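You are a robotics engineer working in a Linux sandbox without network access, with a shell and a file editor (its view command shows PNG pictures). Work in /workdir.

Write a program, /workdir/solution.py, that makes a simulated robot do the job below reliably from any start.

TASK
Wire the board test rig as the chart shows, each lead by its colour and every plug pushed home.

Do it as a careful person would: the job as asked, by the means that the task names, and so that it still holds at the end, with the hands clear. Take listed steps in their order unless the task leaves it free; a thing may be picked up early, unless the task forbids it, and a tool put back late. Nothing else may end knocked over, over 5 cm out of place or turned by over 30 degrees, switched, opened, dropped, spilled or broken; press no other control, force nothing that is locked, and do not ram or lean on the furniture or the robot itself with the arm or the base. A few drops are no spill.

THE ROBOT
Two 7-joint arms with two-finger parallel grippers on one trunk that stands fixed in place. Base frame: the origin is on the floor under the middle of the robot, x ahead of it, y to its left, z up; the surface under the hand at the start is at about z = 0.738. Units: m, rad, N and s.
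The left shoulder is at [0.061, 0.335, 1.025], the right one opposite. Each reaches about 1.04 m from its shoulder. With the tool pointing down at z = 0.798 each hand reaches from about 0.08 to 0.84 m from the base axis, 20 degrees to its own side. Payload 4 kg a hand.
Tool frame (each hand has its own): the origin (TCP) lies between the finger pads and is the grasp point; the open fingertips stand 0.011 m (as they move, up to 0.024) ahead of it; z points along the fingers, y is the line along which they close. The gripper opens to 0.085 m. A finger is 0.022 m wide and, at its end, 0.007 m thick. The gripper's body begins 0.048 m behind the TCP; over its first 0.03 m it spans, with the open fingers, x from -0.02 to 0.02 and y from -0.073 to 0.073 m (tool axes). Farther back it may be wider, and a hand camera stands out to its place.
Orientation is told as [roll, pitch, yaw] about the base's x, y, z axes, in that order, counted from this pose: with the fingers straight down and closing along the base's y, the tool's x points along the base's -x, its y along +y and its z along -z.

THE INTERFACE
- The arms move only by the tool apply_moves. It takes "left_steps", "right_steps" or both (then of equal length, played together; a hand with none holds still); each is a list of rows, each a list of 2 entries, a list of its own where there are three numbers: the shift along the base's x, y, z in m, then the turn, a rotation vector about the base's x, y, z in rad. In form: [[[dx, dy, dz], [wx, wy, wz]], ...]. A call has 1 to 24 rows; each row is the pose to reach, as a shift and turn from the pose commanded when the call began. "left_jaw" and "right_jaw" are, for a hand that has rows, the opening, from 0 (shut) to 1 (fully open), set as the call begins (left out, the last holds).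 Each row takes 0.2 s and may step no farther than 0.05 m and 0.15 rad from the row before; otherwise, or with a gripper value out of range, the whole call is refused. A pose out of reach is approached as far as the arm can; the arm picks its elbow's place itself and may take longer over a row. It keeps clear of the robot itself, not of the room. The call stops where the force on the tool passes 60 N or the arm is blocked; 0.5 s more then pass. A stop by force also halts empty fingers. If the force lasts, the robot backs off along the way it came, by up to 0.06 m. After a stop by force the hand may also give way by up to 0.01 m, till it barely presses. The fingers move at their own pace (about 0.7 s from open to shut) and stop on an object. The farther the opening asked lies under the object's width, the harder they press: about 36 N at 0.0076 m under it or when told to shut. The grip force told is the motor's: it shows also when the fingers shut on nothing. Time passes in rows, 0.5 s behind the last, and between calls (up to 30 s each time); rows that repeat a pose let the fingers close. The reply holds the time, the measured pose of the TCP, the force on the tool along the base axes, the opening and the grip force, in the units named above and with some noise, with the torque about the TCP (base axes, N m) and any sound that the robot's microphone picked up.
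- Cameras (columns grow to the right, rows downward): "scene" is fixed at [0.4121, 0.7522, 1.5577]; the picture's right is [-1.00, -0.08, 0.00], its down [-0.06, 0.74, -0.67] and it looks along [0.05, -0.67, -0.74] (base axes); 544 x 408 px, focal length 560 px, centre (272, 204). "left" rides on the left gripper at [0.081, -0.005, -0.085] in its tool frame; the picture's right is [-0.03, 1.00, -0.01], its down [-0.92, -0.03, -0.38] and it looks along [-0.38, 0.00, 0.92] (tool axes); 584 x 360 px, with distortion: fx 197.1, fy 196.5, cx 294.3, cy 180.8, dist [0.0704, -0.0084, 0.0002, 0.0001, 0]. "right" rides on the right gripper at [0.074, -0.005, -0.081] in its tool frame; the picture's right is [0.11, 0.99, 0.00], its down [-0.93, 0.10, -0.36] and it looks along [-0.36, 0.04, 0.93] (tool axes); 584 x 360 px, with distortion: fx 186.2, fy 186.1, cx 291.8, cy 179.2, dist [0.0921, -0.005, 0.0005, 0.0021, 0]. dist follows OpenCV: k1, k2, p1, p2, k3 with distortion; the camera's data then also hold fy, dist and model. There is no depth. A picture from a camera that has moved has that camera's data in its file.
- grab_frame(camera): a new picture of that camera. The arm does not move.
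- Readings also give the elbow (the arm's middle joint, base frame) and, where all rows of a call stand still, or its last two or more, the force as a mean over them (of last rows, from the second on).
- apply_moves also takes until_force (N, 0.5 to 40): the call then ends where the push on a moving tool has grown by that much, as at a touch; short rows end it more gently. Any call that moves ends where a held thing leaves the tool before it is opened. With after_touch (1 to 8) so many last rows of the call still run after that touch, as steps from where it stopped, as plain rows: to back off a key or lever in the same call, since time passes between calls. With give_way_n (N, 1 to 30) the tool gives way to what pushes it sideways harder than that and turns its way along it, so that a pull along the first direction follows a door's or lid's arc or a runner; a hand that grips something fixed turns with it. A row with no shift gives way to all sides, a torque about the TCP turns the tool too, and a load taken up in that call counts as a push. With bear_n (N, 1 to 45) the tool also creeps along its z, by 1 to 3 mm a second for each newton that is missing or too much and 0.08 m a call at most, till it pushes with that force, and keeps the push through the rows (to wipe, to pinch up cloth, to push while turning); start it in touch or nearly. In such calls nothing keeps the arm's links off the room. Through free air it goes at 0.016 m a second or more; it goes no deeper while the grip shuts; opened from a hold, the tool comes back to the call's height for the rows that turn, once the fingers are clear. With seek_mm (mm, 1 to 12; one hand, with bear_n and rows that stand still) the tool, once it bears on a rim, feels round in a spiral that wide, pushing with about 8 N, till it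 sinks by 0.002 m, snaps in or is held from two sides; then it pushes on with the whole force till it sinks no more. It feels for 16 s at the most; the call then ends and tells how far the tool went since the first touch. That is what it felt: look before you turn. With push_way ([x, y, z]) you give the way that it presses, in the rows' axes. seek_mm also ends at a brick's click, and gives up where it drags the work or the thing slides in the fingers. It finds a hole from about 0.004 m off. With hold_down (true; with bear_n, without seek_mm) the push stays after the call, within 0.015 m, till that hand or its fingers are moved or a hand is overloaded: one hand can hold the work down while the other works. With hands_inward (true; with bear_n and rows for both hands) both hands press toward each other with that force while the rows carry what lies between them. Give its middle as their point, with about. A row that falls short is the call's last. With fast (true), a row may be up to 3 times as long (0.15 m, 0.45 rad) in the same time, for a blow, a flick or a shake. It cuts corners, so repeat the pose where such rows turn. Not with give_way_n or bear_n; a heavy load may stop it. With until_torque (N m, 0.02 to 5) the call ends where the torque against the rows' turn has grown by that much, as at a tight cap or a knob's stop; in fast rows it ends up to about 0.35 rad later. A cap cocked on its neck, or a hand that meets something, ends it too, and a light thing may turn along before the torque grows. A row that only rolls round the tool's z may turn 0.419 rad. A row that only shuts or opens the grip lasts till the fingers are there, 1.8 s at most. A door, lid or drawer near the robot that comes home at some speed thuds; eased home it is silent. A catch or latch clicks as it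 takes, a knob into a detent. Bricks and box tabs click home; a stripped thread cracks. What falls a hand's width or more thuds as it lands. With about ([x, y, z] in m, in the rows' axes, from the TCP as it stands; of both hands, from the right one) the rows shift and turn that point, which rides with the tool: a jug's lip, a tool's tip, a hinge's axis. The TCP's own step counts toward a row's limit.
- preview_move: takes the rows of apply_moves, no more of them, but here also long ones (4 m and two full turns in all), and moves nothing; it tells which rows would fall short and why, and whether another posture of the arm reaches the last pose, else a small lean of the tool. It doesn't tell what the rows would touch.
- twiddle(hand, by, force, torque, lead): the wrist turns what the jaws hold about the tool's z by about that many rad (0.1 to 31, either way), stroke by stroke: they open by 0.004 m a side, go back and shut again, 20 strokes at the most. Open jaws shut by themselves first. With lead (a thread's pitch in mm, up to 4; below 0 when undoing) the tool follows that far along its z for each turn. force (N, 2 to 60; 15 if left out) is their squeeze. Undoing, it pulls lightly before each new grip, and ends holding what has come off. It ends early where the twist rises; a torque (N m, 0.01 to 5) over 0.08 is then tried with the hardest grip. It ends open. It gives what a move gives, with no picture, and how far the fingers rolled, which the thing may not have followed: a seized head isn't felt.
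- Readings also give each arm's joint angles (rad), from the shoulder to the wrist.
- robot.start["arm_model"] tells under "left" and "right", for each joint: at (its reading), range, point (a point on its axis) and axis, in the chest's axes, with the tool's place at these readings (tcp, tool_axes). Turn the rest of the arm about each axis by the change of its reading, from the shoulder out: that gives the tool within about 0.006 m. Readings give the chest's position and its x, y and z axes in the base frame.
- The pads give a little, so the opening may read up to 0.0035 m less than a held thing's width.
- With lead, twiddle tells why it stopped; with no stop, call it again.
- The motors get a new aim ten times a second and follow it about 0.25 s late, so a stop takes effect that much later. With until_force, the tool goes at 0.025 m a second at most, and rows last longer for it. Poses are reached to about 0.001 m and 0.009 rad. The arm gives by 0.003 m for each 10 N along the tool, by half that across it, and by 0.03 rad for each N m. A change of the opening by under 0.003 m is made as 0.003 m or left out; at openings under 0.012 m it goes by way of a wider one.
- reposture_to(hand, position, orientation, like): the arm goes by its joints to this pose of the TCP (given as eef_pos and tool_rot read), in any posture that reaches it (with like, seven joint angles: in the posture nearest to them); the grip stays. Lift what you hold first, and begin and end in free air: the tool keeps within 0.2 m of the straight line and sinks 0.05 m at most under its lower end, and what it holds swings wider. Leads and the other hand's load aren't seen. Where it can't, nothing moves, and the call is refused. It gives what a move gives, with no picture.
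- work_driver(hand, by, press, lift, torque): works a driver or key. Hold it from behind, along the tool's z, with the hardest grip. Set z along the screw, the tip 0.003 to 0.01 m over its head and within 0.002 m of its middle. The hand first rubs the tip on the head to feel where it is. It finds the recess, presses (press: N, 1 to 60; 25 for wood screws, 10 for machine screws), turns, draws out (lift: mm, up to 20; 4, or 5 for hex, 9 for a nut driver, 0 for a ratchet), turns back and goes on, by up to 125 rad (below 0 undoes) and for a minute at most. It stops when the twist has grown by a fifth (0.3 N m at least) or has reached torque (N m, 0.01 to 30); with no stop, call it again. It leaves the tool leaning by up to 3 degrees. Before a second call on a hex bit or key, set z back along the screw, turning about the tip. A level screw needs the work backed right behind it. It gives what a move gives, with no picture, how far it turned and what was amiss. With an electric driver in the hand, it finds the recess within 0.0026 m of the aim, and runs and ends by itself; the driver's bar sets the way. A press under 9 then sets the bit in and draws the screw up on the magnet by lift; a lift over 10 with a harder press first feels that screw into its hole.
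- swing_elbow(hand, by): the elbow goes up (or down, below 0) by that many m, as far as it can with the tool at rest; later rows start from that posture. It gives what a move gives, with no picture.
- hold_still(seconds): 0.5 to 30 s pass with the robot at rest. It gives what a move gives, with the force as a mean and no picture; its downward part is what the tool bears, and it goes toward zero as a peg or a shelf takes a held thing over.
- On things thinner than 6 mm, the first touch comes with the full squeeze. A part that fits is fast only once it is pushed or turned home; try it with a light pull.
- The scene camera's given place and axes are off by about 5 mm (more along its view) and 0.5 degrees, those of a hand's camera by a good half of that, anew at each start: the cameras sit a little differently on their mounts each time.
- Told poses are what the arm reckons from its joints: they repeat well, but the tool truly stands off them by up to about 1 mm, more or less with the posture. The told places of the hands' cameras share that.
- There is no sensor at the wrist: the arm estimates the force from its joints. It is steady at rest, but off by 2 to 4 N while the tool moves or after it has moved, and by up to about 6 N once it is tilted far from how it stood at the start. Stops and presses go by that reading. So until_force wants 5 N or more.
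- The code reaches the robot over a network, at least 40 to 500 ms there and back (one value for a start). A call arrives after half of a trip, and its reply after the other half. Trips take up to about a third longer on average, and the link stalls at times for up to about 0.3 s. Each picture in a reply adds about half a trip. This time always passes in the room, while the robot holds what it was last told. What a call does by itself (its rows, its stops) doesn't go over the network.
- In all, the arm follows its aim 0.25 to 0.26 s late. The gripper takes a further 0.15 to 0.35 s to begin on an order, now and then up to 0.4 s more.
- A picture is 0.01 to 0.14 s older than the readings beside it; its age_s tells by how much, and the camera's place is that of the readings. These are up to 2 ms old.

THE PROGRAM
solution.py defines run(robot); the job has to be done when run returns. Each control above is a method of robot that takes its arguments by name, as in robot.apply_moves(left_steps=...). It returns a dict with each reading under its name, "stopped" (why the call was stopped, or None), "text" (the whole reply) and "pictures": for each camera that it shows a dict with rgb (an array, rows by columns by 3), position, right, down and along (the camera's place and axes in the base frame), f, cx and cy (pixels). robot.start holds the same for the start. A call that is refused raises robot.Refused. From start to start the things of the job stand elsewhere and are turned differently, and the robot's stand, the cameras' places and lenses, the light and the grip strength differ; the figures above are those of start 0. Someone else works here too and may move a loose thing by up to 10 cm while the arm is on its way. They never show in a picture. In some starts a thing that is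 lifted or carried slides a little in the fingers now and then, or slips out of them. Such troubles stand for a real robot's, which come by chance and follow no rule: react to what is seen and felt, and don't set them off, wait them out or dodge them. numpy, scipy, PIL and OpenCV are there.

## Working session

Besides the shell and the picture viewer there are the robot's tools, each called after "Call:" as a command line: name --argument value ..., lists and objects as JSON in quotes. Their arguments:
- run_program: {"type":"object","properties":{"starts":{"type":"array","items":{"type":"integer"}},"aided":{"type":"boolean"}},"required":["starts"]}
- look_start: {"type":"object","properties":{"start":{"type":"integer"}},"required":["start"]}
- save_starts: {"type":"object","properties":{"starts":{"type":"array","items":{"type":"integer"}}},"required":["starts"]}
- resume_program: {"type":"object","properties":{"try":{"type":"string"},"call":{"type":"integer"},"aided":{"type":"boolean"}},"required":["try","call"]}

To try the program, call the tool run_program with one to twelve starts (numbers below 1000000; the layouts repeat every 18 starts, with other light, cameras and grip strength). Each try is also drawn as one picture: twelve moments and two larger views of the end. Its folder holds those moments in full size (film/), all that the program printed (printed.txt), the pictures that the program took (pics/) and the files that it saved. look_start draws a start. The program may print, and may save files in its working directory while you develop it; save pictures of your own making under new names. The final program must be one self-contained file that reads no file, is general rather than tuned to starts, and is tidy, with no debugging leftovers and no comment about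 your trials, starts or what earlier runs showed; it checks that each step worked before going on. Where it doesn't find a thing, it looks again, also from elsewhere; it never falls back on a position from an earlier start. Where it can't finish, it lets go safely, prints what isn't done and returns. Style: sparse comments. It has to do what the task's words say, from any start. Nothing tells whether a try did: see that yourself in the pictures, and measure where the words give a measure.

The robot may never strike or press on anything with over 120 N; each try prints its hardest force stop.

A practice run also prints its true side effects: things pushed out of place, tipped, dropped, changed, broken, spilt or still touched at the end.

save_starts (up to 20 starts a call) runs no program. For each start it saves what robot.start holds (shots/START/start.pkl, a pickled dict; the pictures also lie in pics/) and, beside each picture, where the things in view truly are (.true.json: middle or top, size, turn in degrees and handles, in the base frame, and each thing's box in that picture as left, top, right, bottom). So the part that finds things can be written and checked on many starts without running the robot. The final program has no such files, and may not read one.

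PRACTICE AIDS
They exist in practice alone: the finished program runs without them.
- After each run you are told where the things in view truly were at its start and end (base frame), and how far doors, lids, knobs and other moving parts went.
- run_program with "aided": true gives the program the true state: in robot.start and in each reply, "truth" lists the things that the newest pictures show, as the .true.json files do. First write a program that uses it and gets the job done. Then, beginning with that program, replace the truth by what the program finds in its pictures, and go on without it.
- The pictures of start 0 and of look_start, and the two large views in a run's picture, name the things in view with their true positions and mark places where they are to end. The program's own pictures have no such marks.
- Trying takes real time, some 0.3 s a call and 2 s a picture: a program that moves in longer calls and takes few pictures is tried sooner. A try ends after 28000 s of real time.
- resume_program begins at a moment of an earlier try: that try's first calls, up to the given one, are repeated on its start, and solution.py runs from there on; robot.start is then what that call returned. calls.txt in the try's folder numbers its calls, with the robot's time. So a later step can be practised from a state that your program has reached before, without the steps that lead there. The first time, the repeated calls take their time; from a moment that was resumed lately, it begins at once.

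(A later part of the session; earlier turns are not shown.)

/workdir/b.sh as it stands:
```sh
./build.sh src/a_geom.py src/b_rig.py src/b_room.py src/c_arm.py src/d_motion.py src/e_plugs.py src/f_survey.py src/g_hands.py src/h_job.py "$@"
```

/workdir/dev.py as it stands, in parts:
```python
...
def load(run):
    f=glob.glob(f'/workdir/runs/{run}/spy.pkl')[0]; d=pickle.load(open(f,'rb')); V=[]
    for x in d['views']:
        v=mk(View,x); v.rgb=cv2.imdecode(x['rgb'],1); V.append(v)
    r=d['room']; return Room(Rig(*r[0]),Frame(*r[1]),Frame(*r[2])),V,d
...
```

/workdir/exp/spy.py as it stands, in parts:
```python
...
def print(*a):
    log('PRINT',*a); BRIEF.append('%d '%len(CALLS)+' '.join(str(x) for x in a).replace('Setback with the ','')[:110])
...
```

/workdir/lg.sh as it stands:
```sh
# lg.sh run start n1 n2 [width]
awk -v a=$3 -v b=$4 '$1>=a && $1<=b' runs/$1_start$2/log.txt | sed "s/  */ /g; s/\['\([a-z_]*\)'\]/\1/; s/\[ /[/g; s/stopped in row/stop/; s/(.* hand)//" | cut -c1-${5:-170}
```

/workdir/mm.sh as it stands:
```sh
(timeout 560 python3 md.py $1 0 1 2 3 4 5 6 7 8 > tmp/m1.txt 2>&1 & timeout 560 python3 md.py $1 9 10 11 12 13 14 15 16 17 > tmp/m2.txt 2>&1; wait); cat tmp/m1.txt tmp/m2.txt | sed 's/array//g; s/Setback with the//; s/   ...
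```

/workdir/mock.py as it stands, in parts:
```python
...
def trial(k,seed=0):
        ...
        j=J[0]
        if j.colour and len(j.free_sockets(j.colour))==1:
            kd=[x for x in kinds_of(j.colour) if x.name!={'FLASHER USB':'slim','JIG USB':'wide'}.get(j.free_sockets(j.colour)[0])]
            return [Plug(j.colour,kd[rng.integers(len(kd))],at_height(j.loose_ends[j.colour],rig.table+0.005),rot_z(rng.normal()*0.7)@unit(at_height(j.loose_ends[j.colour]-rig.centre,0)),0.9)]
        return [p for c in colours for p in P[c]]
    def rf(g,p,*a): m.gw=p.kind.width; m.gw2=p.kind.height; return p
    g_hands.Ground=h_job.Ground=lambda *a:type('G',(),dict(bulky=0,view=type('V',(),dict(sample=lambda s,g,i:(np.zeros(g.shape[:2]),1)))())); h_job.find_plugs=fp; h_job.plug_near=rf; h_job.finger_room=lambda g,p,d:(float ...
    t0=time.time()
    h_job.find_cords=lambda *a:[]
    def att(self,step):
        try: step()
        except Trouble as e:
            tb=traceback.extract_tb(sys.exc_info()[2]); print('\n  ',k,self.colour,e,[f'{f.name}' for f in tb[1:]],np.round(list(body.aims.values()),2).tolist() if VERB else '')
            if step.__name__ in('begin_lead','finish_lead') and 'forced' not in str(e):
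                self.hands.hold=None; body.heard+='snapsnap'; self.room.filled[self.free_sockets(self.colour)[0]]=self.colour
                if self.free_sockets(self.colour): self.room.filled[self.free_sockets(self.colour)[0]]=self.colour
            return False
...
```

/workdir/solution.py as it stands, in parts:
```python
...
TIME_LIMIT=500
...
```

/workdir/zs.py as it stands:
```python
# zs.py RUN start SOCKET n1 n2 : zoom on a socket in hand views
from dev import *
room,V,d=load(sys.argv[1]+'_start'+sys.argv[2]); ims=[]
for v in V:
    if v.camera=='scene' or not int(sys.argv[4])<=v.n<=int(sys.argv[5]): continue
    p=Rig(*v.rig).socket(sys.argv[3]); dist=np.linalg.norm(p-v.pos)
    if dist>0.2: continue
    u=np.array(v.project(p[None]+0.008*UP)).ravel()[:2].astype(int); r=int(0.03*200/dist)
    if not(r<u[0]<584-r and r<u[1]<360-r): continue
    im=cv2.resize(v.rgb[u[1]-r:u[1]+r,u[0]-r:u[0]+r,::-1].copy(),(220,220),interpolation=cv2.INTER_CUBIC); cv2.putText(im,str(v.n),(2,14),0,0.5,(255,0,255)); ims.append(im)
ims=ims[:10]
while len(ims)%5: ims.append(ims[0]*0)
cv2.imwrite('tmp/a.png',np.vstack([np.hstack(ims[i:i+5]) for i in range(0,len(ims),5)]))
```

```bash
cd /workdir && sed -i 's/if dist>0.2: continue/if dist>float((sys.argv[6:] or [0.2])[0]): continue/' zs.py && python3 zs.py 047 134 "FLASHER USB" 350 999 0.3 && python3 -c "
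import cv2;cv2.imwrite('tmp/b1.png',cv2.imread('tmp/a.png')[:220])" && python3 zs.py 046 103 "FLASHER USB" 80 999 0.26 && python3 -c "
import cv2,numpy as np;cv2.imwrite('tmp/a.png',np.vstack([cv2.imread('tmp/b1.png'),cv2.imread('tmp/a.png')[:220]]))"; bash lg.sh 047 134 356 358 260;  bash lg.sh 046 103 85 87 260; python3 dz2.py 046 047 055 059; python3 - <<'E'
import pickle,numpy as np
T=pickle.load(open('/workdir/tmp/ins.pkl','rb'))
for k in ('FLASHER','JIG','DC'):
    print(k,sorted((round(c['t'][0]['went'][2].item(),1),round(float(c['t'][0]['z']))) for c in T if k in c['s'] and c['t'] and c['t'][0]['snap'])[-16:])
E
```

```text
356 859s push_home [0.5502 0.0243 0.8169 2.9819 0. 0. ] 
357 865s push_home left [0.5484 0.024 0.8218] F [2.2 -0.8 0.3] w 0.016 {'bear_n': 28, 'seek_mm': 1.5} the left tool went since the first touch: [-0.0014, -0.0002, -0.0096] heard: snap stop 7 : it sank and bears again, or is held from two sides; the commanded p
357 865s leave_plug FLASHER USB
85 209s push_home [0.4575 0.2362 0.8321 4.7598 0.22 0. ] 
86 213s push_home right [0.4575 0.2356 0.8349] F [-1.3 1.2 3.2] w 0.0088 {'bear_n': 28, 'seek_mm': 1.5} the right tool went since the first touch: [0.0005, -0.0007, -0.0076] heard: snap stop 7 : it sank and bears again, or is held from two sides; the commanded
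86 213s leave_plug FLASHER USB
FLASHER [(-8.2, -2), (-8.2, -1), (-7.9, 1), (-7.6, 3), (-7.5, 0), (-7.3, 0), (-7.2, 0), (-6.9, 0), (-6.8, -7), (-6.8, -3), (-6.8, -1), (-6.7, 1), (-6.6, -1), (-6.6, 1), (-6.5, -2), (-6.5, 0)]
JIG [(-9.1, 0), (-6.3, 0), (-5.8, -4), (-5.8, -1), (-5.2, 1)]
DC [(-7.3, -1), (-7.3, -1), (-7.3, 0), (-7.2, -1), (-7.1, 1), (-7.1, 1), (-6.9, -2), (-6.9, 0), (-6.6, 0), (-6.4, 0), (-6.0, 0), (-5.9, 0), (-5.7, 1), (-5.4, -2), (-5.4, -1), (-5.2, 1)]
```

View /workdir/tmp/a.png

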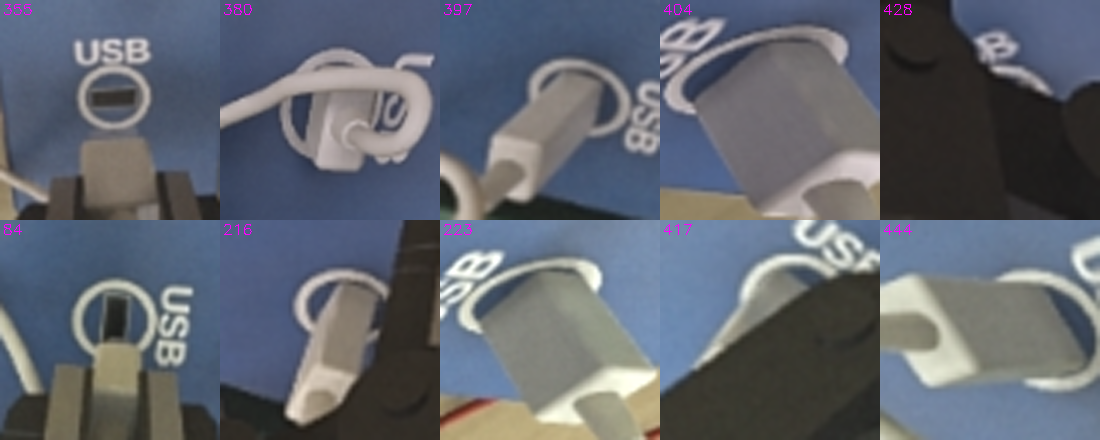

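```bash
cd /workdir && sed -i 's/    h_job.find_cords=lambda \*a:\[\]/    h_job.find_cords=lambda *a:[]; h_job.free_piece=lambda *a:None/' mock.py && bash b.sh && diff old/final_a.py solution.py | grep '^>' | cut -c1-150; awk 'length>140' solution.py | wc -l; python3 -m pyflakes solution.py 2>&1 | head -5; bash mm.sh 1
```

```text
>         bend = np.abs(q[:, 1])
>         near_wall = (self.room.bench.local(points[:, 3])[:, 1] - 0.1) / np.interp(bend, [0.3, 0.55], [0.1, 0.045])
>         margins = np.array([near_hand / 0.015, near_room / 0.06, near_arm / 0.04, arm.slack(q) / 0.2, q[:, 3] / 0.6,
>                             bend / 0.25, near_wall, 1.7 * near_wall])
>         cost = [1, 1.5, 1, 1, 1, 3 if hand == "right" else 0.5, 5, 10] @ np.maximum(1 - margins, 0)
>     def plan(self, hand, paths, costs, rival=None, posture_cost=lambda postures: 0):
>             totals = np.take(costs, index) + efforts + risks + 0.05 * travels + posture_cost(postures)
>         by_posture = {}
>         for plan in sorted(plans, key=lambda plan: plan.cost):
>             by_posture.setdefault(tuple(plan.posture), plan)
>         for plan in list(by_posture.values())[:60]:
>         body.start_best(body.plan(hand, aims, np.zeros(len(aims)), posture_cost=crowding))
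> BEARINGS = np.array([0.0173, 0.0114, 0.0061])  # how far from home a banana plug meets its socket's top, throat and spring
>         hand, mouth, seated = hold.hand, raised(home, hold.kind.pin + 0.0005), self.count_seated()
>             if self.push_home(home, {"bear_n": force, "seek_mm": seek}, FIRM_PUSH, wary=hold.kind == BANANA and not stir):
>             out = raised(body.aims[hand], depth + hold.kind.pin + 0.0125)
>             if self.count_seated() > seated and not self.pull_out(out):
>                 return
>             body.move(hand, out, step=0.004)
>     def push_home(self, home, *pushes, wary=False):
>         """Pushes in these ways and tells whether the plug snapped home; if wary, gives up where a cord may be under it."""
>             short, snapped = body.pose(hand)[0][2] - home[2], self.count_seated() > seated
>             on_rim = sunk < 0.0005 and short > self.hold.kind.pin - 0.001
>             on_cord = 0 < short < 1.4 * CORD.width and not (snapped and np.abs(sunk - BEARINGS).min() < 0.0015)
>             if wary and on_cord and "seek_mm" in options:
>                 return False
>     def pull_out(self, out):
>         """Pulls a seated plug up to this aim, rocking it if it holds; tells whether it came."""
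>         hand, seated, twist = self.hold.hand, self.count_seated(), 0.1 * (self.hold.kind not in USB_KINDS)
>         rocking = [out + [*0.002 * rot_z(turn)[:, 0], twist * np.sin(turn), 0, 0] for turn in range(20)]
>         for aims in ([out] * 10, [*rocking, out]):
>             self.body.move(hand, *aims, step=0.003)
>             if self.count_seated() < seated:
>                 return True
>         self.body.relax(hand)
>         return False
> 
>         """Grips a plug where it was seated; tells the aims there and at further (height, tilt) pairs, or None if it is gone."""
>         hand, colour, paths, costs = body.nearest(goal), self.room.filled.pop(socket), [], []
>         for hold, turn in options:
>             aims = [aim_at(goal + height * UP, hold.nose, turn, hold.lean + tilt) for height, tilt in ((0, 0), *onward)]
>             aside = 0.02 * rot_z(turn)[:, 0]
>             paths.append([shifted(aims[0], aside + 0.12 * UP), shifted(aims[0], aside), *aims])
>             costs.append(0.5 * abs(turn - yaw) + 2 * hold.lean + 200 * max(0.02 - self.room.from_plugs(goal + aside), 0))
>             # The fingers come down shut beside the plug, so that no other cord gets between them.
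>             plan = body.start_best(body.plan(hand, paths, costs), jaw=0)
>             beside, *aims = [shifted(aim, seen.socket(socket) - goal) for aim in plan.path[1:]]
>             body.move(hand, beside, until_force=15)
>             body.grip(hand, kind.width + 0.011)
>             body.move(hand, aims[0], until_force=15)
>         return aims
>     def unplug(self, socket, force):
>         """Pulls a plug out again and lifts its lead clear; plugs it back in if the lead holds against this force."""
>         (home, out, high), hand = aims, self.hold.hand
>         if self.pull_out(out):
>             colour = self.room.filled.pop(socket)
>             if self.pull(force, high):
>                 return
>             body.move(hand, out, raised(home, self.hold.kind.pin + 0.0045), step=0.012)
>             if self.push_home(home, {"bear_n": 30, "seek_mm": 4}, FIRM_PUSH):
>                 self.room.filled[socket] = colour
>         self.leave_plug(socket)
>         raise Trouble("it doesn't come free from " + socket)
>             self.hands.unplug(anchor, min(LIGHT_PULL + 1.5 * self.second_tries[colour], FIRM_PULL))
0
python3.13: No module named pyflakes
0 989s r15 p2 e124/124; 1 1050s r33 p8 e145/175; 2 995s r19 p9 e138/158; 3 967s r4 p4 e189/208; 4 1010s r21 p6 e141/170; 5 1014s r23 p7 e131/200; nopick red [0.3 0.35 0.74] 139 {None: 55} [((0, 'j3'), 80), ((1, 'j3'), 72)] [ 0.51 -0.24 0.97 1.61 0.09
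6 1053s r33 p8 e148/174; 7 1022s r21 p3 e198/199; nopick black [ 0.61 -0.34 0.74] 10 {'room19': 16, None: 39} [((1, 'room5'), 104)] [0.67 0.15 0.97 4.52 0.09 0. ]
8 1000s r22 p8 e150/196; 9 1052s r29 p3 e136/156; nopick black [ 0.57 -0.13 0.74] 16 {'room19': 18, None: 35} [((1, 'room5'), 96)] [0.51 0.36 0.97 4.83 0.09 0. ]
10 1009s r17 p4 e146/186; 11 1034s r24 p3 e169/190; 12 1035s r24 p9 e145/183; 13 994s r7 p4 e153/174; 14 1010s r17 p4 e161/285; 15 984s r13 p10 e157/207; 16 980s r13 p6 e152/308; 17 1024s r25 p5 e147/184; 
```

```bash
cd /workdir && bash b.sh && cp solution.py old/final_b.py && rm -rf old/src_w14 && cp -r src old/src_w14 && md5sum solution.py && grep -c "open(\|pickle\|TIME_LIMIT" solution.py
```

```text
d0e68cbffc63e4cad5e6e86f80604776  solution.py
0
```

Call:
run_program --starts '[401,402,403,404,405,406,407,408,409,410,411,412]'

```text
start 401: the program ran to its end; ended at 2214 s after 766 calls; force stops 0; side effects: none; picture: runs/061_start401/film.png
truly, at the start (base frame, m): grey test lead middle [0.432, 0.35, 0.742]; grey barrel plug middle [0.413, 0.421, 0.743], turned -153.0 degrees; grey barrel plug middle [0.536, 0.435, 0.743], turned 128.0 degrees; red test lead middle [0.353, 0.286, 0.741]; red banana plug middle [0.312, 0.385, 0.743], turned 3.0 degrees; red banana plug middle [0.335, 0.39, 0.743], turned -163.0 degrees; yellow test lead middle [0.434, 0.246, 0.741]; yellow banana plug middle [0.376, 0.339, 0.747], turned -173.0 degrees; yellow banana plug middle [0.41, 0.354, 0.744], turned -96.0 degrees; black test lead middle [0.451, -0.221, 0.741]; black banana plug middle [0.554, -0.181, 0.743], turned -97.0 degrees; black banana plug middle [0.558, -0.221, 0.743], turned 97.0 degrees; blue test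 lead middle [0.512, -0.213, 0.741]; blue banana plug middle [0.619, -0.237, 0.743], turned -114.0 degrees; blue banana plug middle [0.602, -0.274, 0.743], turned 67.0 degrees; green test lead middle [0.383, -0.365, 0.741]
truly, at the end (base frame, m): grey test lead middle [0.569, 0.16, 0.809]; grey barrel plug middle [0.54, 0.099, 0.796], turned 63.0 degrees; grey barrel plug middle [0.538, 0.184, 0.796], turned -88.0 degrees; red test lead middle [0.598, -0.007, 0.816]; red banana plug middle [0.553, -0.045, 0.793], turned -6.0 degrees; red banana plug middle [0.544, 0.056, 0.793], turned -80.0 degrees; yellow test lead middle [0.494, -0.007, 0.813]; yellow banana plug middle [0.468, 0.005, 0.793], turned 138.0 degrees; yellow banana plug middle [0.556, -0.087, 0.793], turned -4.0 degrees; black test lead middle [0.49, 0.004, 0.827]; black banana plug middle [0.464, 0.049, 0.793], turned 9.0 degrees; black banana plug middle [0.548, 0.012, 0.793], turned 14.0 degrees; blue test lead middle [0.462, -0.058, 0.816]; blue banana plug middle [0.435, -0.098, 0.793], turned 161.0 degrees; blue banana plug middle [0.426, 0.001, 0.793], turned -47.0 degrees; green test lead middle [0.426, -0.029, 0.826]
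Setback with the blue lead: the pull that freed it may have turned the plug in the fingers.
Setback with the green lead: the pull that freed it may have turned the plug in the fingers.
Setback with the green lead: the pull that freed it may have turned the plug in the fingers.
Setback with the black lead: the pull that freed it may have turned the plug in the fingers.
Setback with the black lead: the pull that freed it may have turned the plug in the fingers.
Setback with the black lead: the pull that freed it may have turned the plug in the fingers.
Setback with the black lead: the pull that freed it may have turned the plug in the fingers.
Setback with the yellow lead: the pull that freed it may have turned the plug in the fingers.
Setback with the yellow lead: the left hand doesn't hold it as it should.

start 402: the program ran to its end; ended at 1736 s after 621 calls; force stops 0; side effects: none; picture: runs/061_start402/film.png
truly, at the start (base frame, m): grey test lead middle [0.497, 0.336, 0.733]; grey barrel plug middle [0.44, 0.437, 0.735], turned 15.0 degrees; grey barrel plug middle [0.459, 0.407, 0.735], turned -136.0 degrees; red test lead middle [0.371, 0.288, 0.733]; red banana plug middle [0.296, 0.354, 0.735], turned 34.0 degrees; red banana plug middle [0.337, 0.398, 0.735], turned -163.0 degrees; yellow test lead middle [0.461, 0.174, 0.732]; yellow banana plug middle [0.451, 0.284, 0.735], turned -84.0 degrees; yellow banana plug middle [0.492, 0.28, 0.736], turned 165.0 degrees; black test lead middle [0.403, -0.244, 0.733]; black banana plug middle [0.507, -0.209, 0.735], turned -84.0 degrees; black banana plug middle [0.51, -0.249, 0.735], turned -90.0 degrees; blue test lead middle [0.497, -0.261, 0.733]; blue banana plug middle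 [0.582, -0.192, 0.735], turned -65.0 degrees; blue banana plug middle [0.599, -0.228, 0.735], turned 115.0 degrees; green test lead middle [0.39, -0.363, 0.733]
truly, at the end (base frame, m): grey test lead middle [0.497, 0.123, 0.821]; grey barrel plug middle [0.55, 0.154, 0.789], turned -85.0 degrees; grey barrel plug middle [0.526, 0.073, 0.789], turned -162.0 degrees; red test lead middle [0.548, -0.003, 0.807]; red banana plug middle [0.516, 0.03, 0.785], turned 57.0 degrees; red banana plug middle [0.494, -0.068, 0.785], turned -171.0 degrees; yellow test lead middle [0.483, -0.047, 0.823]; yellow banana plug middle [0.485, -0.109, 0.785], turned 136.0 degrees; yellow banana plug middle [0.428, 0.005, 0.785], turned -149.0 degrees; black test lead middle [0.473, 0.007, 0.834]; black banana plug middle [0.438, 0.048, 0.785], turned 158.0 degrees; black banana plug middle [0.507, -0.013, 0.785], turned 158.0 degrees; blue test lead middle [0.378, -0.062, 0.812]; blue banana plug middle [0.366, -0.083, 0.785], turned 27.0 degrees; blue banana plug middle [0.387, 0.014, 0.785], turned -45.0 degrees; green test lead middle [0.4, -0.009, 0.807]
Setback with the yellow lead: the pull that freed it may have turned the plug in the fingers.
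Setback with the red lead: the pull that freed it may have turned the plug in the fingers.
Setback with the blue lead: the right hand doesn't hold it as it should.
Setback with the yellow lead: the plug has given way in the fingers.
Setback with the yellow lead: the left hand doesn't hold it as it should.

start 403: the program ran to its end; ended at 1623 s after 496 calls; force stops 0; side effects: none; picture: runs/061_start403/film.png
truly, at the start (base frame, m): grey test lead middle [0.55, 0.32, 0.752]; grey barrel plug middle [0.548, 0.427, 0.755], turned -11.0 degrees; grey barrel plug middle [0.588, 0.42, 0.755], turned 172.0 degrees; red test lead middle [0.334, 0.319, 0.754]; red banana plug middle [0.283, 0.408, 0.755], turned 28.0 degrees; red banana plug middle [0.301, 0.413, 0.755], turned -52.0 degrees; yellow test lead middle [0.366, 0.359, 0.753]; yellow banana plug middle [0.344, 0.467, 0.755], turned 3.0 degrees; yellow banana plug middle [0.384, 0.468, 0.755], turned -178.0 degrees; black test lead middle [0.414, -0.172, 0.753]; black banana plug middle [0.517, -0.153, 0.755], turned -87.0 degrees; black banana plug middle [0.521, -0.193, 0.755], turned 96.0 degrees; blue test lead middle [0.306, -0.274, 0.751]; blue banana plug middle [0.406, -0.166, 0.755], turned 143.0 degrees; blue banana plug middle [0.393, -0.317, 0.755], turned 105.0 degrees; green test lead middle [0.459, -0.255, 0.753]
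truly, at the end (base frame, m): grey test lead middle [0.55, 0.223, 0.819]; grey barrel plug middle [0.506, 0.176, 0.808], turned -16.0 degrees; grey barrel plug middle [0.533, 0.256, 0.808], turned 86.0 degrees; red test lead middle [0.484, 0.102, 0.839]; red banana plug middle [0.495, 0.133, 0.805], turned -119.0 degrees; red banana plug middle [0.469, 0.036, 0.805], turned 15.0 degrees; yellow test lead middle [0.412, 0.061, 0.827]; yellow banana plug middle [0.458, -0.005, 0.805], turned 56.0 degrees; yellow banana plug middle [0.406, 0.111, 0.805], turned -40.0 degrees; black test lead middle [0.487, 0.127, 0.843]; black banana plug middle [0.417, 0.154, 0.805], turned 127.0 degrees; black banana plug middle [0.483, 0.091, 0.805], turned -158.0 degrees; blue test lead middle [0.374, 0.049, 0.822]; blue banana plug middle [0.34, 0.026, 0.804], turned 157.0 degrees; blue banana plug middle [0.365, 0.122, 0.805], turned 47.0 degrees; green test lead middle [0.384, 0.103, 0.823]
Setback with the yellow lead: the pull that freed it may have turned the plug in the fingers.
Setback with the grey lead: the pull that freed it may have turned the plug in the fingers.

start 404: the program ran to its end; ended at 2055 s after 691 calls; force stops 0; side effects: none; picture: runs/061_start404/film.png
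truly, at the start (base frame, m): grey test lead middle [0.662, 0.046, 0.735]; grey barrel plug middle [0.627, 0.138, 0.737], turned -69.0 degrees; grey barrel plug middle [0.655, 0.138, 0.736], turned -131.0 degrees; red test lead middle [0.546, 0.182, 0.735]; red banana plug middle [0.499, 0.255, 0.736], turned 4.0 degrees; red banana plug middle [0.504, 0.295, 0.736], turned -163.0 degrees; yellow test lead middle [0.601, 0.245, 0.734]; yellow banana plug middle [0.55, 0.357, 0.736], turned 5.0 degrees; yellow banana plug middle [0.655, 0.347, 0.736], turned -175.0 degrees; black test lead middle [0.511, -0.357, 0.735]; black banana plug middle [0.608, -0.34, 0.736], turned 148.0 degrees; black banana plug middle [0.59, -0.388, 0.736], turned -156.0 degrees; blue test lead middle [0.455, -0.385, 0.736]; blue banana plug middle [0.521, -0.393, 0.737], turned 52.0 degrees; blue banana plug middle [0.572, -0.416, 0.737], turned 154.0 degrees; green test lead middle [0.48, -0.508, 0.734]
truly, at the end (base frame, m): grey test lead middle [0.639, -0.045, 0.807]; grey barrel plug middle [0.648, -0.004, 0.79], turned 43.0 degrees; red test lead middle [0.577, -0.17, 0.803]; red banana plug middle [0.624, -0.13, 0.786], turned 79.0 degrees; red banana plug middle [0.61, -0.23, 0.786], turned -33.0 degrees; yellow test lead middle [0.563, -0.197, 0.796]; yellow banana plug middle [0.539, -0.162, 0.786], turned -87.0 degrees; yellow banana plug middle [0.604, -0.272, 0.786], turned 164.0 degrees; black test lead middle [0.536, -0.139, 0.827]; black banana plug middle [0.545, -0.119, 0.786], turned -20.0 degrees; black banana plug middle [0.618, -0.174, 0.786], turned 31.0 degrees; blue test lead middle [0.486, -0.216, 0.829]; green test lead middle [0.505, -0.18, 0.8];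 green banana plug middle [0.503, -0.113, 0.786], turned -126.0 degrees; white test lead middle [0.565, 0.017, 0.8]; white wide plug middle [0.543, 0.027, 0.789], turned 82.0 degrees
Setback with the grey lead: the pull that freed it may have turned the plug in the fingers.
Setback with the white lead: the left hand didn't get there: stopped in row 14 (left hand): the held thing left the tool; the commanded pose is now the measured one.
Setback with the white lead: its second plug had to be laid out anew.
Setback with the white lead: the left hand doesn't hold it as it should.
Setback with the white lead: the left hand doesn't hold it as it should.
Setback with the white lead: its second plug had to be laid out anew.
Setback with the white lead: the right hand didn't get there: stopped in row 21 (right hand): the held thing left the tool; the commanded pose is now the measured one.

start 405: the program ran to its end; ended at 1451 s after 473 calls; force stops 0; side effects: none; picture: runs/061_start405/film.png
truly, at the start (base frame, m): grey test lead middle [0.679, 0.065, 0.738]; grey barrel plug middle [0.632, 0.163, 0.74], turned 28.0 degrees; grey barrel plug middle [0.695, 0.17, 0.74], turned 177.0 degrees; red test lead middle [0.449, 0.2, 0.738]; red banana plug middle [0.48, 0.273, 0.74], turned 157.0 degrees; red banana plug middle [0.444, 0.312, 0.74], turned -31.0 degrees; yellow test lead middle [0.531, 0.217, 0.738]; yellow banana plug middle [0.552, 0.336, 0.74], turned -40.0 degrees; yellow banana plug middle [0.595, 0.288, 0.74], turned -45.0 degrees; black test lead middle [0.381, -0.313, 0.739]; black banana plug middle [0.49, -0.32, 0.74], turned -103.0 degrees; black banana plug middle [0.481, -0.359, 0.74], turned 114.0 degrees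; blue test lead middle [0.283, -0.336, 0.739]; blue banana plug middle [0.384, -0.367, 0.74], turned 110.0 degrees; blue banana plug middle [0.334, -0.453, 0.74], turned 40.0 degrees; green test lead middle [0.376, -0.362, 0.739]
truly, at the end (base frame, m): grey test lead middle [0.621, -0.04, 0.802]; grey barrel plug middle [0.568, -0.059, 0.794], turned -110.0 degrees; grey barrel plug middle [0.621, 0.006, 0.794], turned 78.0 degrees; red test lead middle [0.546, -0.161, 0.802]; red banana plug middle [0.485, -0.178, 0.79], turned -19.0 degrees; red banana plug middle [0.542, -0.095, 0.79], turned 97.0 degrees; yellow test lead middle [0.507, -0.154, 0.81]; yellow banana plug middle [0.452, -0.085, 0.79], turned 10.0 degrees; yellow banana plug middle [0.461, -0.212, 0.79], turned -13.0 degrees; black test lead middle [0.539, -0.073, 0.81]; black banana plug middle [0.517, -0.131, 0.79], turned 149.0 degrees; black banana plug middle [0.477, -0.049, 0.79], turned -179.0 degrees; blue test lead middle [0.408, -0.11, 0.819]; blue banana plug middle [0.417, -0.061, 0.79], turned 13.0 degrees; blue banana plug middle [0.36, -0.143, 0.79], turned -126.0 degrees; green test lead middle [0.443, -0.083, 0.812]
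Setback with the green lead: the right hand doesn't hold it as it should.
Setback with the grey lead: the pull that freed it may have turned the plug in the fingers.

start 406: the program ran to its end; ended at 2329 s after 802 calls; force stops 0; side effects: none; picture: runs/061_start406/film.png
truly, at the start (base frame, m): grey test lead middle [0.568, 0.454, 0.736]; grey barrel plug middle [0.51, 0.489, 0.738], turned 29.0 degrees; grey barrel plug middle [0.479, 0.546, 0.738], turned -124.0 degrees; red test lead middle [0.379, 0.335, 0.736]; red banana plug middle [0.31, 0.422, 0.738], turned 38.0 degrees; red banana plug middle [0.346, 0.44, 0.738], turned -157.0 degrees; yellow test lead middle [0.409, 0.352, 0.737]; yellow banana plug middle [0.421, 0.422, 0.738], turned -46.0 degrees; yellow banana plug middle [0.465, 0.472, 0.738], turned -24.0 degrees; black test lead middle [0.463, -0.162, 0.736]; black banana plug middle [0.567, -0.133, 0.738], turned -83.0 degrees; black banana plug middle [0.572, -0.173, 0.738], turned 98.0 degrees; blue test lead middle [0.458, -0.252, 0.736]; blue banana plug middle [0.561, -0.213, 0.738], turned 118.0 degrees; blue banana plug middle [0.562, -0.282, 0.738], turned -111.0 degrees; green test lead middle [0.443, -0.433, 0.736]
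truly, at the end (base frame, m): grey test lead middle [0.538, 0.131, 0.806]; grey barrel plug middle [0.55, 0.13, 0.792], turned 81.0 degrees; grey barrel plug middle [0.556, 0.213, 0.792], turned -60.0 degrees; red test lead middle [0.575, 0.07, 0.813]; red banana plug middle [0.549, 0.085, 0.788], turned 1.0 degrees; red banana plug middle [0.549, -0.016, 0.788], turned 60.0 degrees; yellow test lead middle [0.477, -0.042, 0.813]; yellow banana plug middle [0.549, -0.058, 0.788], turned 166.0 degrees; yellow banana plug middle [0.469, 0.042, 0.788], turned 99.0 degrees; black test lead middle [0.481, 0.05, 0.804]; black banana plug middle [0.469, 0.086, 0.788], turned 88.0 degrees; black banana plug middle [0.549, 0.041, 0.788], turned 126.0 degrees; blue test lead middle [0.44, -0.015, 0.8]; blue banana plug middle [0.427, 0.042, 0.788], turned -108.0 degrees; blue banana plug middle [0.427, -0.057, 0.788], turned 110.0 degrees; green test lead middle [0.439, 0.05, 0.811]
Setback with the white lead: the left hand doesn't hold it as it should.
Setback with the white lead: the right hand doesn't hold it as it should.
Setback with the white lead: its second plug had to be laid out anew.
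Setback with the white lead: the plug didn't go into FLASHER USB.
Setback with the green lead: the plug didn't go into TEST -.
Setback with the red lead: the pull that freed it may have turned the plug in the fingers.
Setback with the red lead: its second plug had to be laid out anew.

start 407: the program ran to its end; ended at 1661 s after 524 calls; force stops 0; side effects: none; picture: runs/061_start407/film.png
truly, at the start (base frame, m): grey test lead middle [0.508, 0.271, 0.735]; grey barrel plug middle [0.532, 0.367, 0.737], turned -11.0 degrees; grey barrel plug middle [0.544, 0.372, 0.737], turned 169.0 degrees; red test lead middle [0.367, 0.253, 0.735]; red banana plug middle [0.361, 0.347, 0.737], turned -154.0 degrees; red banana plug middle [0.402, 0.339, 0.737], turned -69.0 degrees; yellow test lead middle [0.463, 0.286, 0.735]; yellow banana plug middle [0.434, 0.393, 0.737], turned 5.0 degrees; yellow banana plug middle [0.474, 0.396, 0.737], turned -176.0 degrees; black test lead middle [0.369, -0.231, 0.735]; black banana plug middle [0.482, -0.246, 0.737], turned -114.0 degrees; black banana plug middle [0.454, -0.288, 0.737], turned 83.0 degrees; blue test lead middle [0.329, -0.322, 0.734]; blue banana plug middle [0.427, -0.313, 0.737], turned -97.0 degrees; blue banana plug middle [0.445, -0.354, 0.737], turned 79.0 degrees; green test lead middle [0.347, -0.33, 0.738]
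truly, at the end (base frame, m): grey test lead middle [0.54, 0.13, 0.81]; grey barrel plug middle [0.541, 0.15, 0.791], turned 173.0 degrees; grey barrel plug middle [0.506, 0.073, 0.79], turned 13.0 degrees; red test lead middle [0.512, -0.034, 0.798]; red banana plug middle [0.456, -0.063, 0.787], turned 5.0 degrees; red banana plug middle [0.491, 0.032, 0.787], turned 115.0 degrees; yellow test lead middle [0.436, -0.047, 0.81]; yellow banana plug middle [0.401, 0.018, 0.787], turned 126.0 degrees; yellow banana plug middle [0.441, -0.103, 0.787], turned 85.0 degrees; black test lead middle [0.479, 0.042, 0.824]; black banana plug middle [0.416, 0.059, 0.787], turned 19.0 degrees; black banana plug middle [0.476, -0.01, 0.787], turned 164.0 degrees; blue test lead middle [0.326, 0.007, 0.786]; blue banana plug middle [0.361, 0.032, 0.787], turned -134.0 degrees; blue banana plug middle [0.327, -0.06, 0.787], turned -83.0 degrees; green test lead middle [0.365, -0.008, 0.806]
Setback with the yellow lead: the pull that freed it may have turned the plug in the fingers.
Setback with the grey lead: the pull that freed it may have turned the plug in the fingers.

start 408: the program ran to its end; ended at 2910 s after 884 calls; force stops 0; side effects: none; picture: runs/061_start408/film.png
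truly, at the start (base frame, m): grey test lead middle [0.578, 0.288, 0.744]; grey barrel plug middle [0.556, 0.357, 0.744], turned 18.0 degrees; grey barrel plug middle [0.504, 0.382, 0.744], turned 41.0 degrees; red test lead middle [0.324, 0.252, 0.742]; red banana plug middle [0.353, 0.371, 0.744], turned -11.0 degrees; red banana plug middle [0.366, 0.332, 0.744], turned 165.0 degrees; yellow test lead middle [0.438, 0.325, 0.742]; yellow banana plug middle [0.416, 0.449, 0.744], turned 27.0 degrees; yellow banana plug middle [0.445, 0.4, 0.744], turned -158.0 degrees; black test lead middle [0.365, -0.26, 0.742]; black banana plug middle [0.476, -0.276, 0.744], turned -102.0 degrees; black banana plug middle [0.459, -0.298, 0.744], turned 82.0 degrees; blue test lead middle [0.244, -0.374, 0.744]; blue banana plug middle [0.363, -0.367, 0.744], turned 116.0 degrees; blue banana plug middle [0.308, -0.373, 0.744], turned 139.0 degrees; green test lead middle [0.366, -0.494, 0.742]
truly, at the end (base frame, m): grey test lead middle [0.532, 0.08, 0.834]; grey barrel plug middle [0.524, 0.03, 0.798], turned 170.0 degrees; grey barrel plug middle [0.555, 0.108, 0.798], turned -120.0 degrees; red test lead middle [0.519, -0.098, 0.808]; red banana plug middle [0.48, -0.108, 0.794], turned -44.0 degrees; red banana plug middle [0.51, -0.012, 0.794], turned 121.0 degrees; yellow test lead middle [0.43, -0.071, 0.812]; yellow banana plug middle [0.467, -0.148, 0.794], turned 103.0 degrees; yellow banana plug middle [0.421, -0.03, 0.794], turned 112.0 degrees; black test lead middle [0.437, -0.052, 0.816]; black banana plug middle [0.497, -0.054, 0.794], turned 119.0 degrees; black banana plug middle [0.434, 0.012, 0.794], turned 105.0 degrees; blue test lead middle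 [0.37, -0.035, 0.809]; blue banana plug middle [0.351, -0.111, 0.794], turned -111.0 degrees; blue banana plug middle [0.381, -0.017, 0.794], turned 37.0 degrees; green test lead middle [0.37, -0.064, 0.825]
Setback with the white lead: no plug can be taken.
Setback with the white lead: the left arm finds no clear way on.
Setback with the white lead: no plug can be taken.
Setback with the white lead: the left arm finds no clear way on.
Setback with the white lead: no plug can be taken.
Setback with the white lead: the left arm finds no clear way on.
Setback with the white lead: no plug can be taken.
Setback with the white lead: no plug can be taken.
Setback with the white lead: no plug can be taken.
Setback with the white lead: no plug can be taken.
Setback with the white lead: no plug can be taken.
Setback with the white lead: no plug can be taken.
Not done: the white lead isn't in FLASHER USB and JIG USB.

start 409: the program ran to its end; ended at 1346 s after 456 calls; force stops 0; side effects: none; picture: runs/061_start409/film.png
truly, at the start (base frame, m): grey test lead middle [0.502, 0.438, 0.748]; grey barrel plug middle [0.524, 0.529, 0.75], turned -59.0 degrees; grey barrel plug middle [0.605, 0.504, 0.75], turned 129.0 degrees; red test lead middle [0.344, 0.365, 0.748]; red banana plug middle [0.348, 0.484, 0.75], turned -1.0 degrees; red banana plug middle [0.401, 0.452, 0.75], turned 154.0 degrees; yellow test lead middle [0.485, 0.302, 0.748]; yellow banana plug middle [0.401, 0.369, 0.75], turned -123.0 degrees; yellow banana plug middle [0.428, 0.389, 0.75], turned 34.0 degrees; black test lead middle [0.431, -0.129, 0.748]; black banana plug middle [0.54, -0.15, 0.75], turned -118.0 degrees; black banana plug middle [0.519, -0.177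, 0.75], turned 86.0 degrees; blue test lead middle [0.411, -0.24, 0.748]; blue banana plug middle [0.476, -0.217, 0.75], turned -96.0 degrees; blue banana plug middle [0.539, -0.229, 0.75], turned 78.0 degrees; green test lead middle [0.436, -0.348, 0.748]
truly, at the end (base frame, m): grey test lead middle [0.533, 0.157, 0.818]; grey barrel plug middle [0.56, 0.147, 0.804], turned 98.0 degrees; grey barrel plug middle [0.562, 0.231, 0.804], turned -56.0 degrees; red test lead middle [0.606, 0.047, 0.822]; red banana plug middle [0.563, 0.103, 0.8], turned 139.0 degrees; red banana plug middle [0.569, 0.002, 0.8], turned -57.0 degrees; yellow test lead middle [0.488, -0.018, 0.835]; yellow banana plug middle [0.571, -0.04, 0.8], turned 128.0 degrees; yellow banana plug middle [0.485, 0.055, 0.8], turned 4.0 degrees; black test lead middle [0.507, 0.083, 0.844]; black banana plug middle [0.483, 0.099, 0.8], turned 168.0 degrees; black banana plug middle [0.565, 0.059, 0.8], turned 165.0 degrees; blue test lead middle [0.435, 0.014, 0.817]; blue banana plug middle [0.444, 0.053, 0.8], turned 128.0 degrees; blue banana plug middle [0.449, -0.046, 0.8], turned 166.0 degrees; green test lead middle [0.452, 0.077, 0.821]
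Setback with the yellow lead: the pull that freed it may have turned the plug in the fingers.

start 410: the simulator could not run this start; take another

start 411: the program ran to its end; ended at 1267 s after 446 calls; force stops 0; side effects: none; picture: runs/061_start411/film.png
truly, at the start (base frame, m): grey test lead middle [0.62, 0.284, 0.744]; grey barrel plug middle [0.658, 0.386, 0.746], turned 174.0 degrees; grey barrel plug middle [0.638, 0.367, 0.746], turned 23.0 degrees; red test lead middle [0.468, 0.228, 0.744]; red banana plug middle [0.477, 0.316, 0.746], turned -19.0 degrees; red banana plug middle [0.494, 0.339, 0.746], turned -13.0 degrees; yellow test lead middle [0.526, 0.291, 0.744]; yellow banana plug middle [0.54, 0.4, 0.746], turned -21.0 degrees; yellow banana plug middle [0.578, 0.385, 0.746], turned 159.0 degrees; black test lead middle [0.402, -0.256, 0.744]; black banana plug middle [0.507, -0.275, 0.746], turned -109.0 degrees; black banana plug middle [0.496, -0.314, 0.746], turned 72.0 degrees; blue test lead middle [0.317, -0.264, 0.745]; blue banana plug middle [0.408, -0.326, 0.746], turned -129.0 degrees; blue banana plug middle [0.371, -0.356, 0.746], turned -162.0 degrees; green test lead middle [0.334, -0.428, 0.744]
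truly, at the end (base frame, m): grey test lead middle [0.584, 0.044, 0.815]; grey barrel plug middle [0.61, 0.114, 0.799], turned -98.0 degrees; grey barrel plug middle [0.613, 0.03, 0.799], turned 8.0 degrees; red test lead middle [0.582, -0.068, 0.823]; red banana plug middle [0.618, -0.014, 0.796], turned 29.0 degrees; red banana plug middle [0.629, -0.114, 0.796], turned -54.0 degrees; yellow test lead middle [0.565, -0.139, 0.826]; yellow banana plug middle [0.543, -0.066, 0.796], turned 135.0 degrees; yellow banana plug middle [0.633, -0.156, 0.796], turned -49.0 degrees; black test lead middle [0.539, -0.064, 0.825]; black banana plug middle [0.622, -0.057, 0.796], turned 98.0 degrees; black banana plug middle [0.538, -0.022, 0.796], turned 151.0 degrees; blue test lead middle [0.48, -0.107, 0.798]; blue banana plug middle [0.512, -0.169, 0.796], turned 59.0 degrees; blue banana plug middle [0.501, -0.071, 0.796], turned -95.0 degrees; green test lead middle [0.507, -0.08, 0.825]
Setback with the white lead: the left hand didn't get there: stopped in row 7 (left hand): the held thing left the tool; the commanded pose is now the measured one.

start 412: the program ran to its end; ended at 1798 s after 602 calls; force stops 0; side effects: none; picture: runs/061_start412/film.png
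truly, at the start (base frame, m): grey test lead middle [0.62, 0.264, 0.749]; grey barrel plug middle [0.596, 0.369, 0.751], turned 5.0 degrees; grey barrel plug middle [0.636, 0.37, 0.751], turned -178.0 degrees; red test lead middle [0.374, 0.283, 0.749]; red banana plug middle [0.338, 0.386, 0.751], turned 11.0 degrees; red banana plug middle [0.377, 0.394, 0.751], turned -169.0 degrees; yellow test lead middle [0.461, 0.17, 0.748]; yellow banana plug middle [0.393, 0.257, 0.751], turned 25.0 degrees; yellow banana plug middle [0.429, 0.276, 0.751], turned -147.0 degrees; black test lead middle [0.548, -0.229, 0.749]; black banana plug middle [0.645, -0.178, 0.751], turned -76.0 degrees; black banana plug middle [0.654, -0.216, 0.751], turned 105.0 degrees; blue test lead middle [0.672, -0.344, 0.75]; blue banana plug middle [0.769, -0.285, 0.751], turned 140.0 degrees; blue banana plug middle [0.74, -0.281, 0.751], turned 133.0 degrees; green test lead middle [0.495, -0.375, 0.749]
truly, at the end (base frame, m): grey test lead middle [0.579, 0.149, 0.827]; grey barrel plug middle [0.635, 0.123, 0.804], turned -84.0 degrees; grey barrel plug middle [0.62, 0.206, 0.805], turned -83.0 degrees; red test lead middle [0.621, 0.02, 0.824]; red banana plug middle [0.646, 0.081, 0.801], turned 29.0 degrees; red banana plug middle [0.671, -0.017, 0.801], turned -39.0 degrees; yellow test lead middle [0.601, -0.05, 0.836]; yellow banana plug middle [0.681, -0.058, 0.801], turned 16.0 degrees; yellow banana plug middle [0.579, 0.018, 0.801], turned -78.0 degrees; black test lead middle [0.59, 0.024, 0.828]; black banana plug middle [0.568, 0.061, 0.801], turned 26.0 degrees; black banana plug middle [0.656, 0.038, 0.801], turned 67.0 degrees; blue test lead middle [0.579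, -0.041, 0.817]; blue banana plug middle [0.563, -0.088, 0.801], turned 115.0 degrees; blue banana plug middle [0.538, 0.008, 0.801], turned -104.0 degrees; green test lead middle [0.558, -0.006, 0.813]
Setback with the white lead: the pull that freed it may have turned the plug in the fingers.
Setback with the yellow lead: its cord is caught under the rig.
Setback with the yellow lead: the pull that freed it may have turned the plug in the fingers.
Setback with the grey lead: the pull that freed it may have turned the plug in the fingers.
```

```bash
cd /workdir && md5sum solution.py old/final_b.py && cat en2.py && python3 en2.py 061 && ls runs/061* | head -50
```

```text
d0e68cbffc63e4cad5e6e86f80604776  solution.py
d0e68cbffc63e4cad5e6e86f80604776  old/final_b.py
# en2.py RUN : last hand-camera picture of each start (final builds)
import glob,sys,cv2,numpy as np
ims=[]
for r in sorted(glob.glob('runs/%s_*'%sys.argv[1])):
    f=max([p for p in glob.glob(r+'/pics/*.png') if 'scene' not in p],key=lambda p:int(p.split('/')[-1].split('_')[0]))
    im=cv2.resize(cv2.imread(f)[35:245,132:452],None,fx=1.05,fy=1.05); cv2.putText(im,r[14:],(2,14),0,0.5,(255,0,255),2); ims.append(im)
while len(ims)%4: ims.append(ims[0]*0)
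cv2.imwrite('tmp/a.png',np.vstack([np.hstack(ims[i:i+4]) for i in range(0,len(ims),4)]))
runs/061_start401:
calls.txt
film
film.png
pics
printed.txt
solution.py

runs/061_start402:
calls.txt
film
film.png
pics
printed.txt
solution.py

runs/061_start403:
calls.txt
film
film.png
pics
printed.txt
solution.py

runs/061_start404:
calls.txt
film
film.png
pics
printed.txt
solution.py

runs/061_start405:
calls.txt
film
film.png
pics
printed.txt
solution.py

runs/061_start406:
calls.txt
film
film.png
pics
printed.txt
solution.py

runs/061_start407:
calls.txt
```

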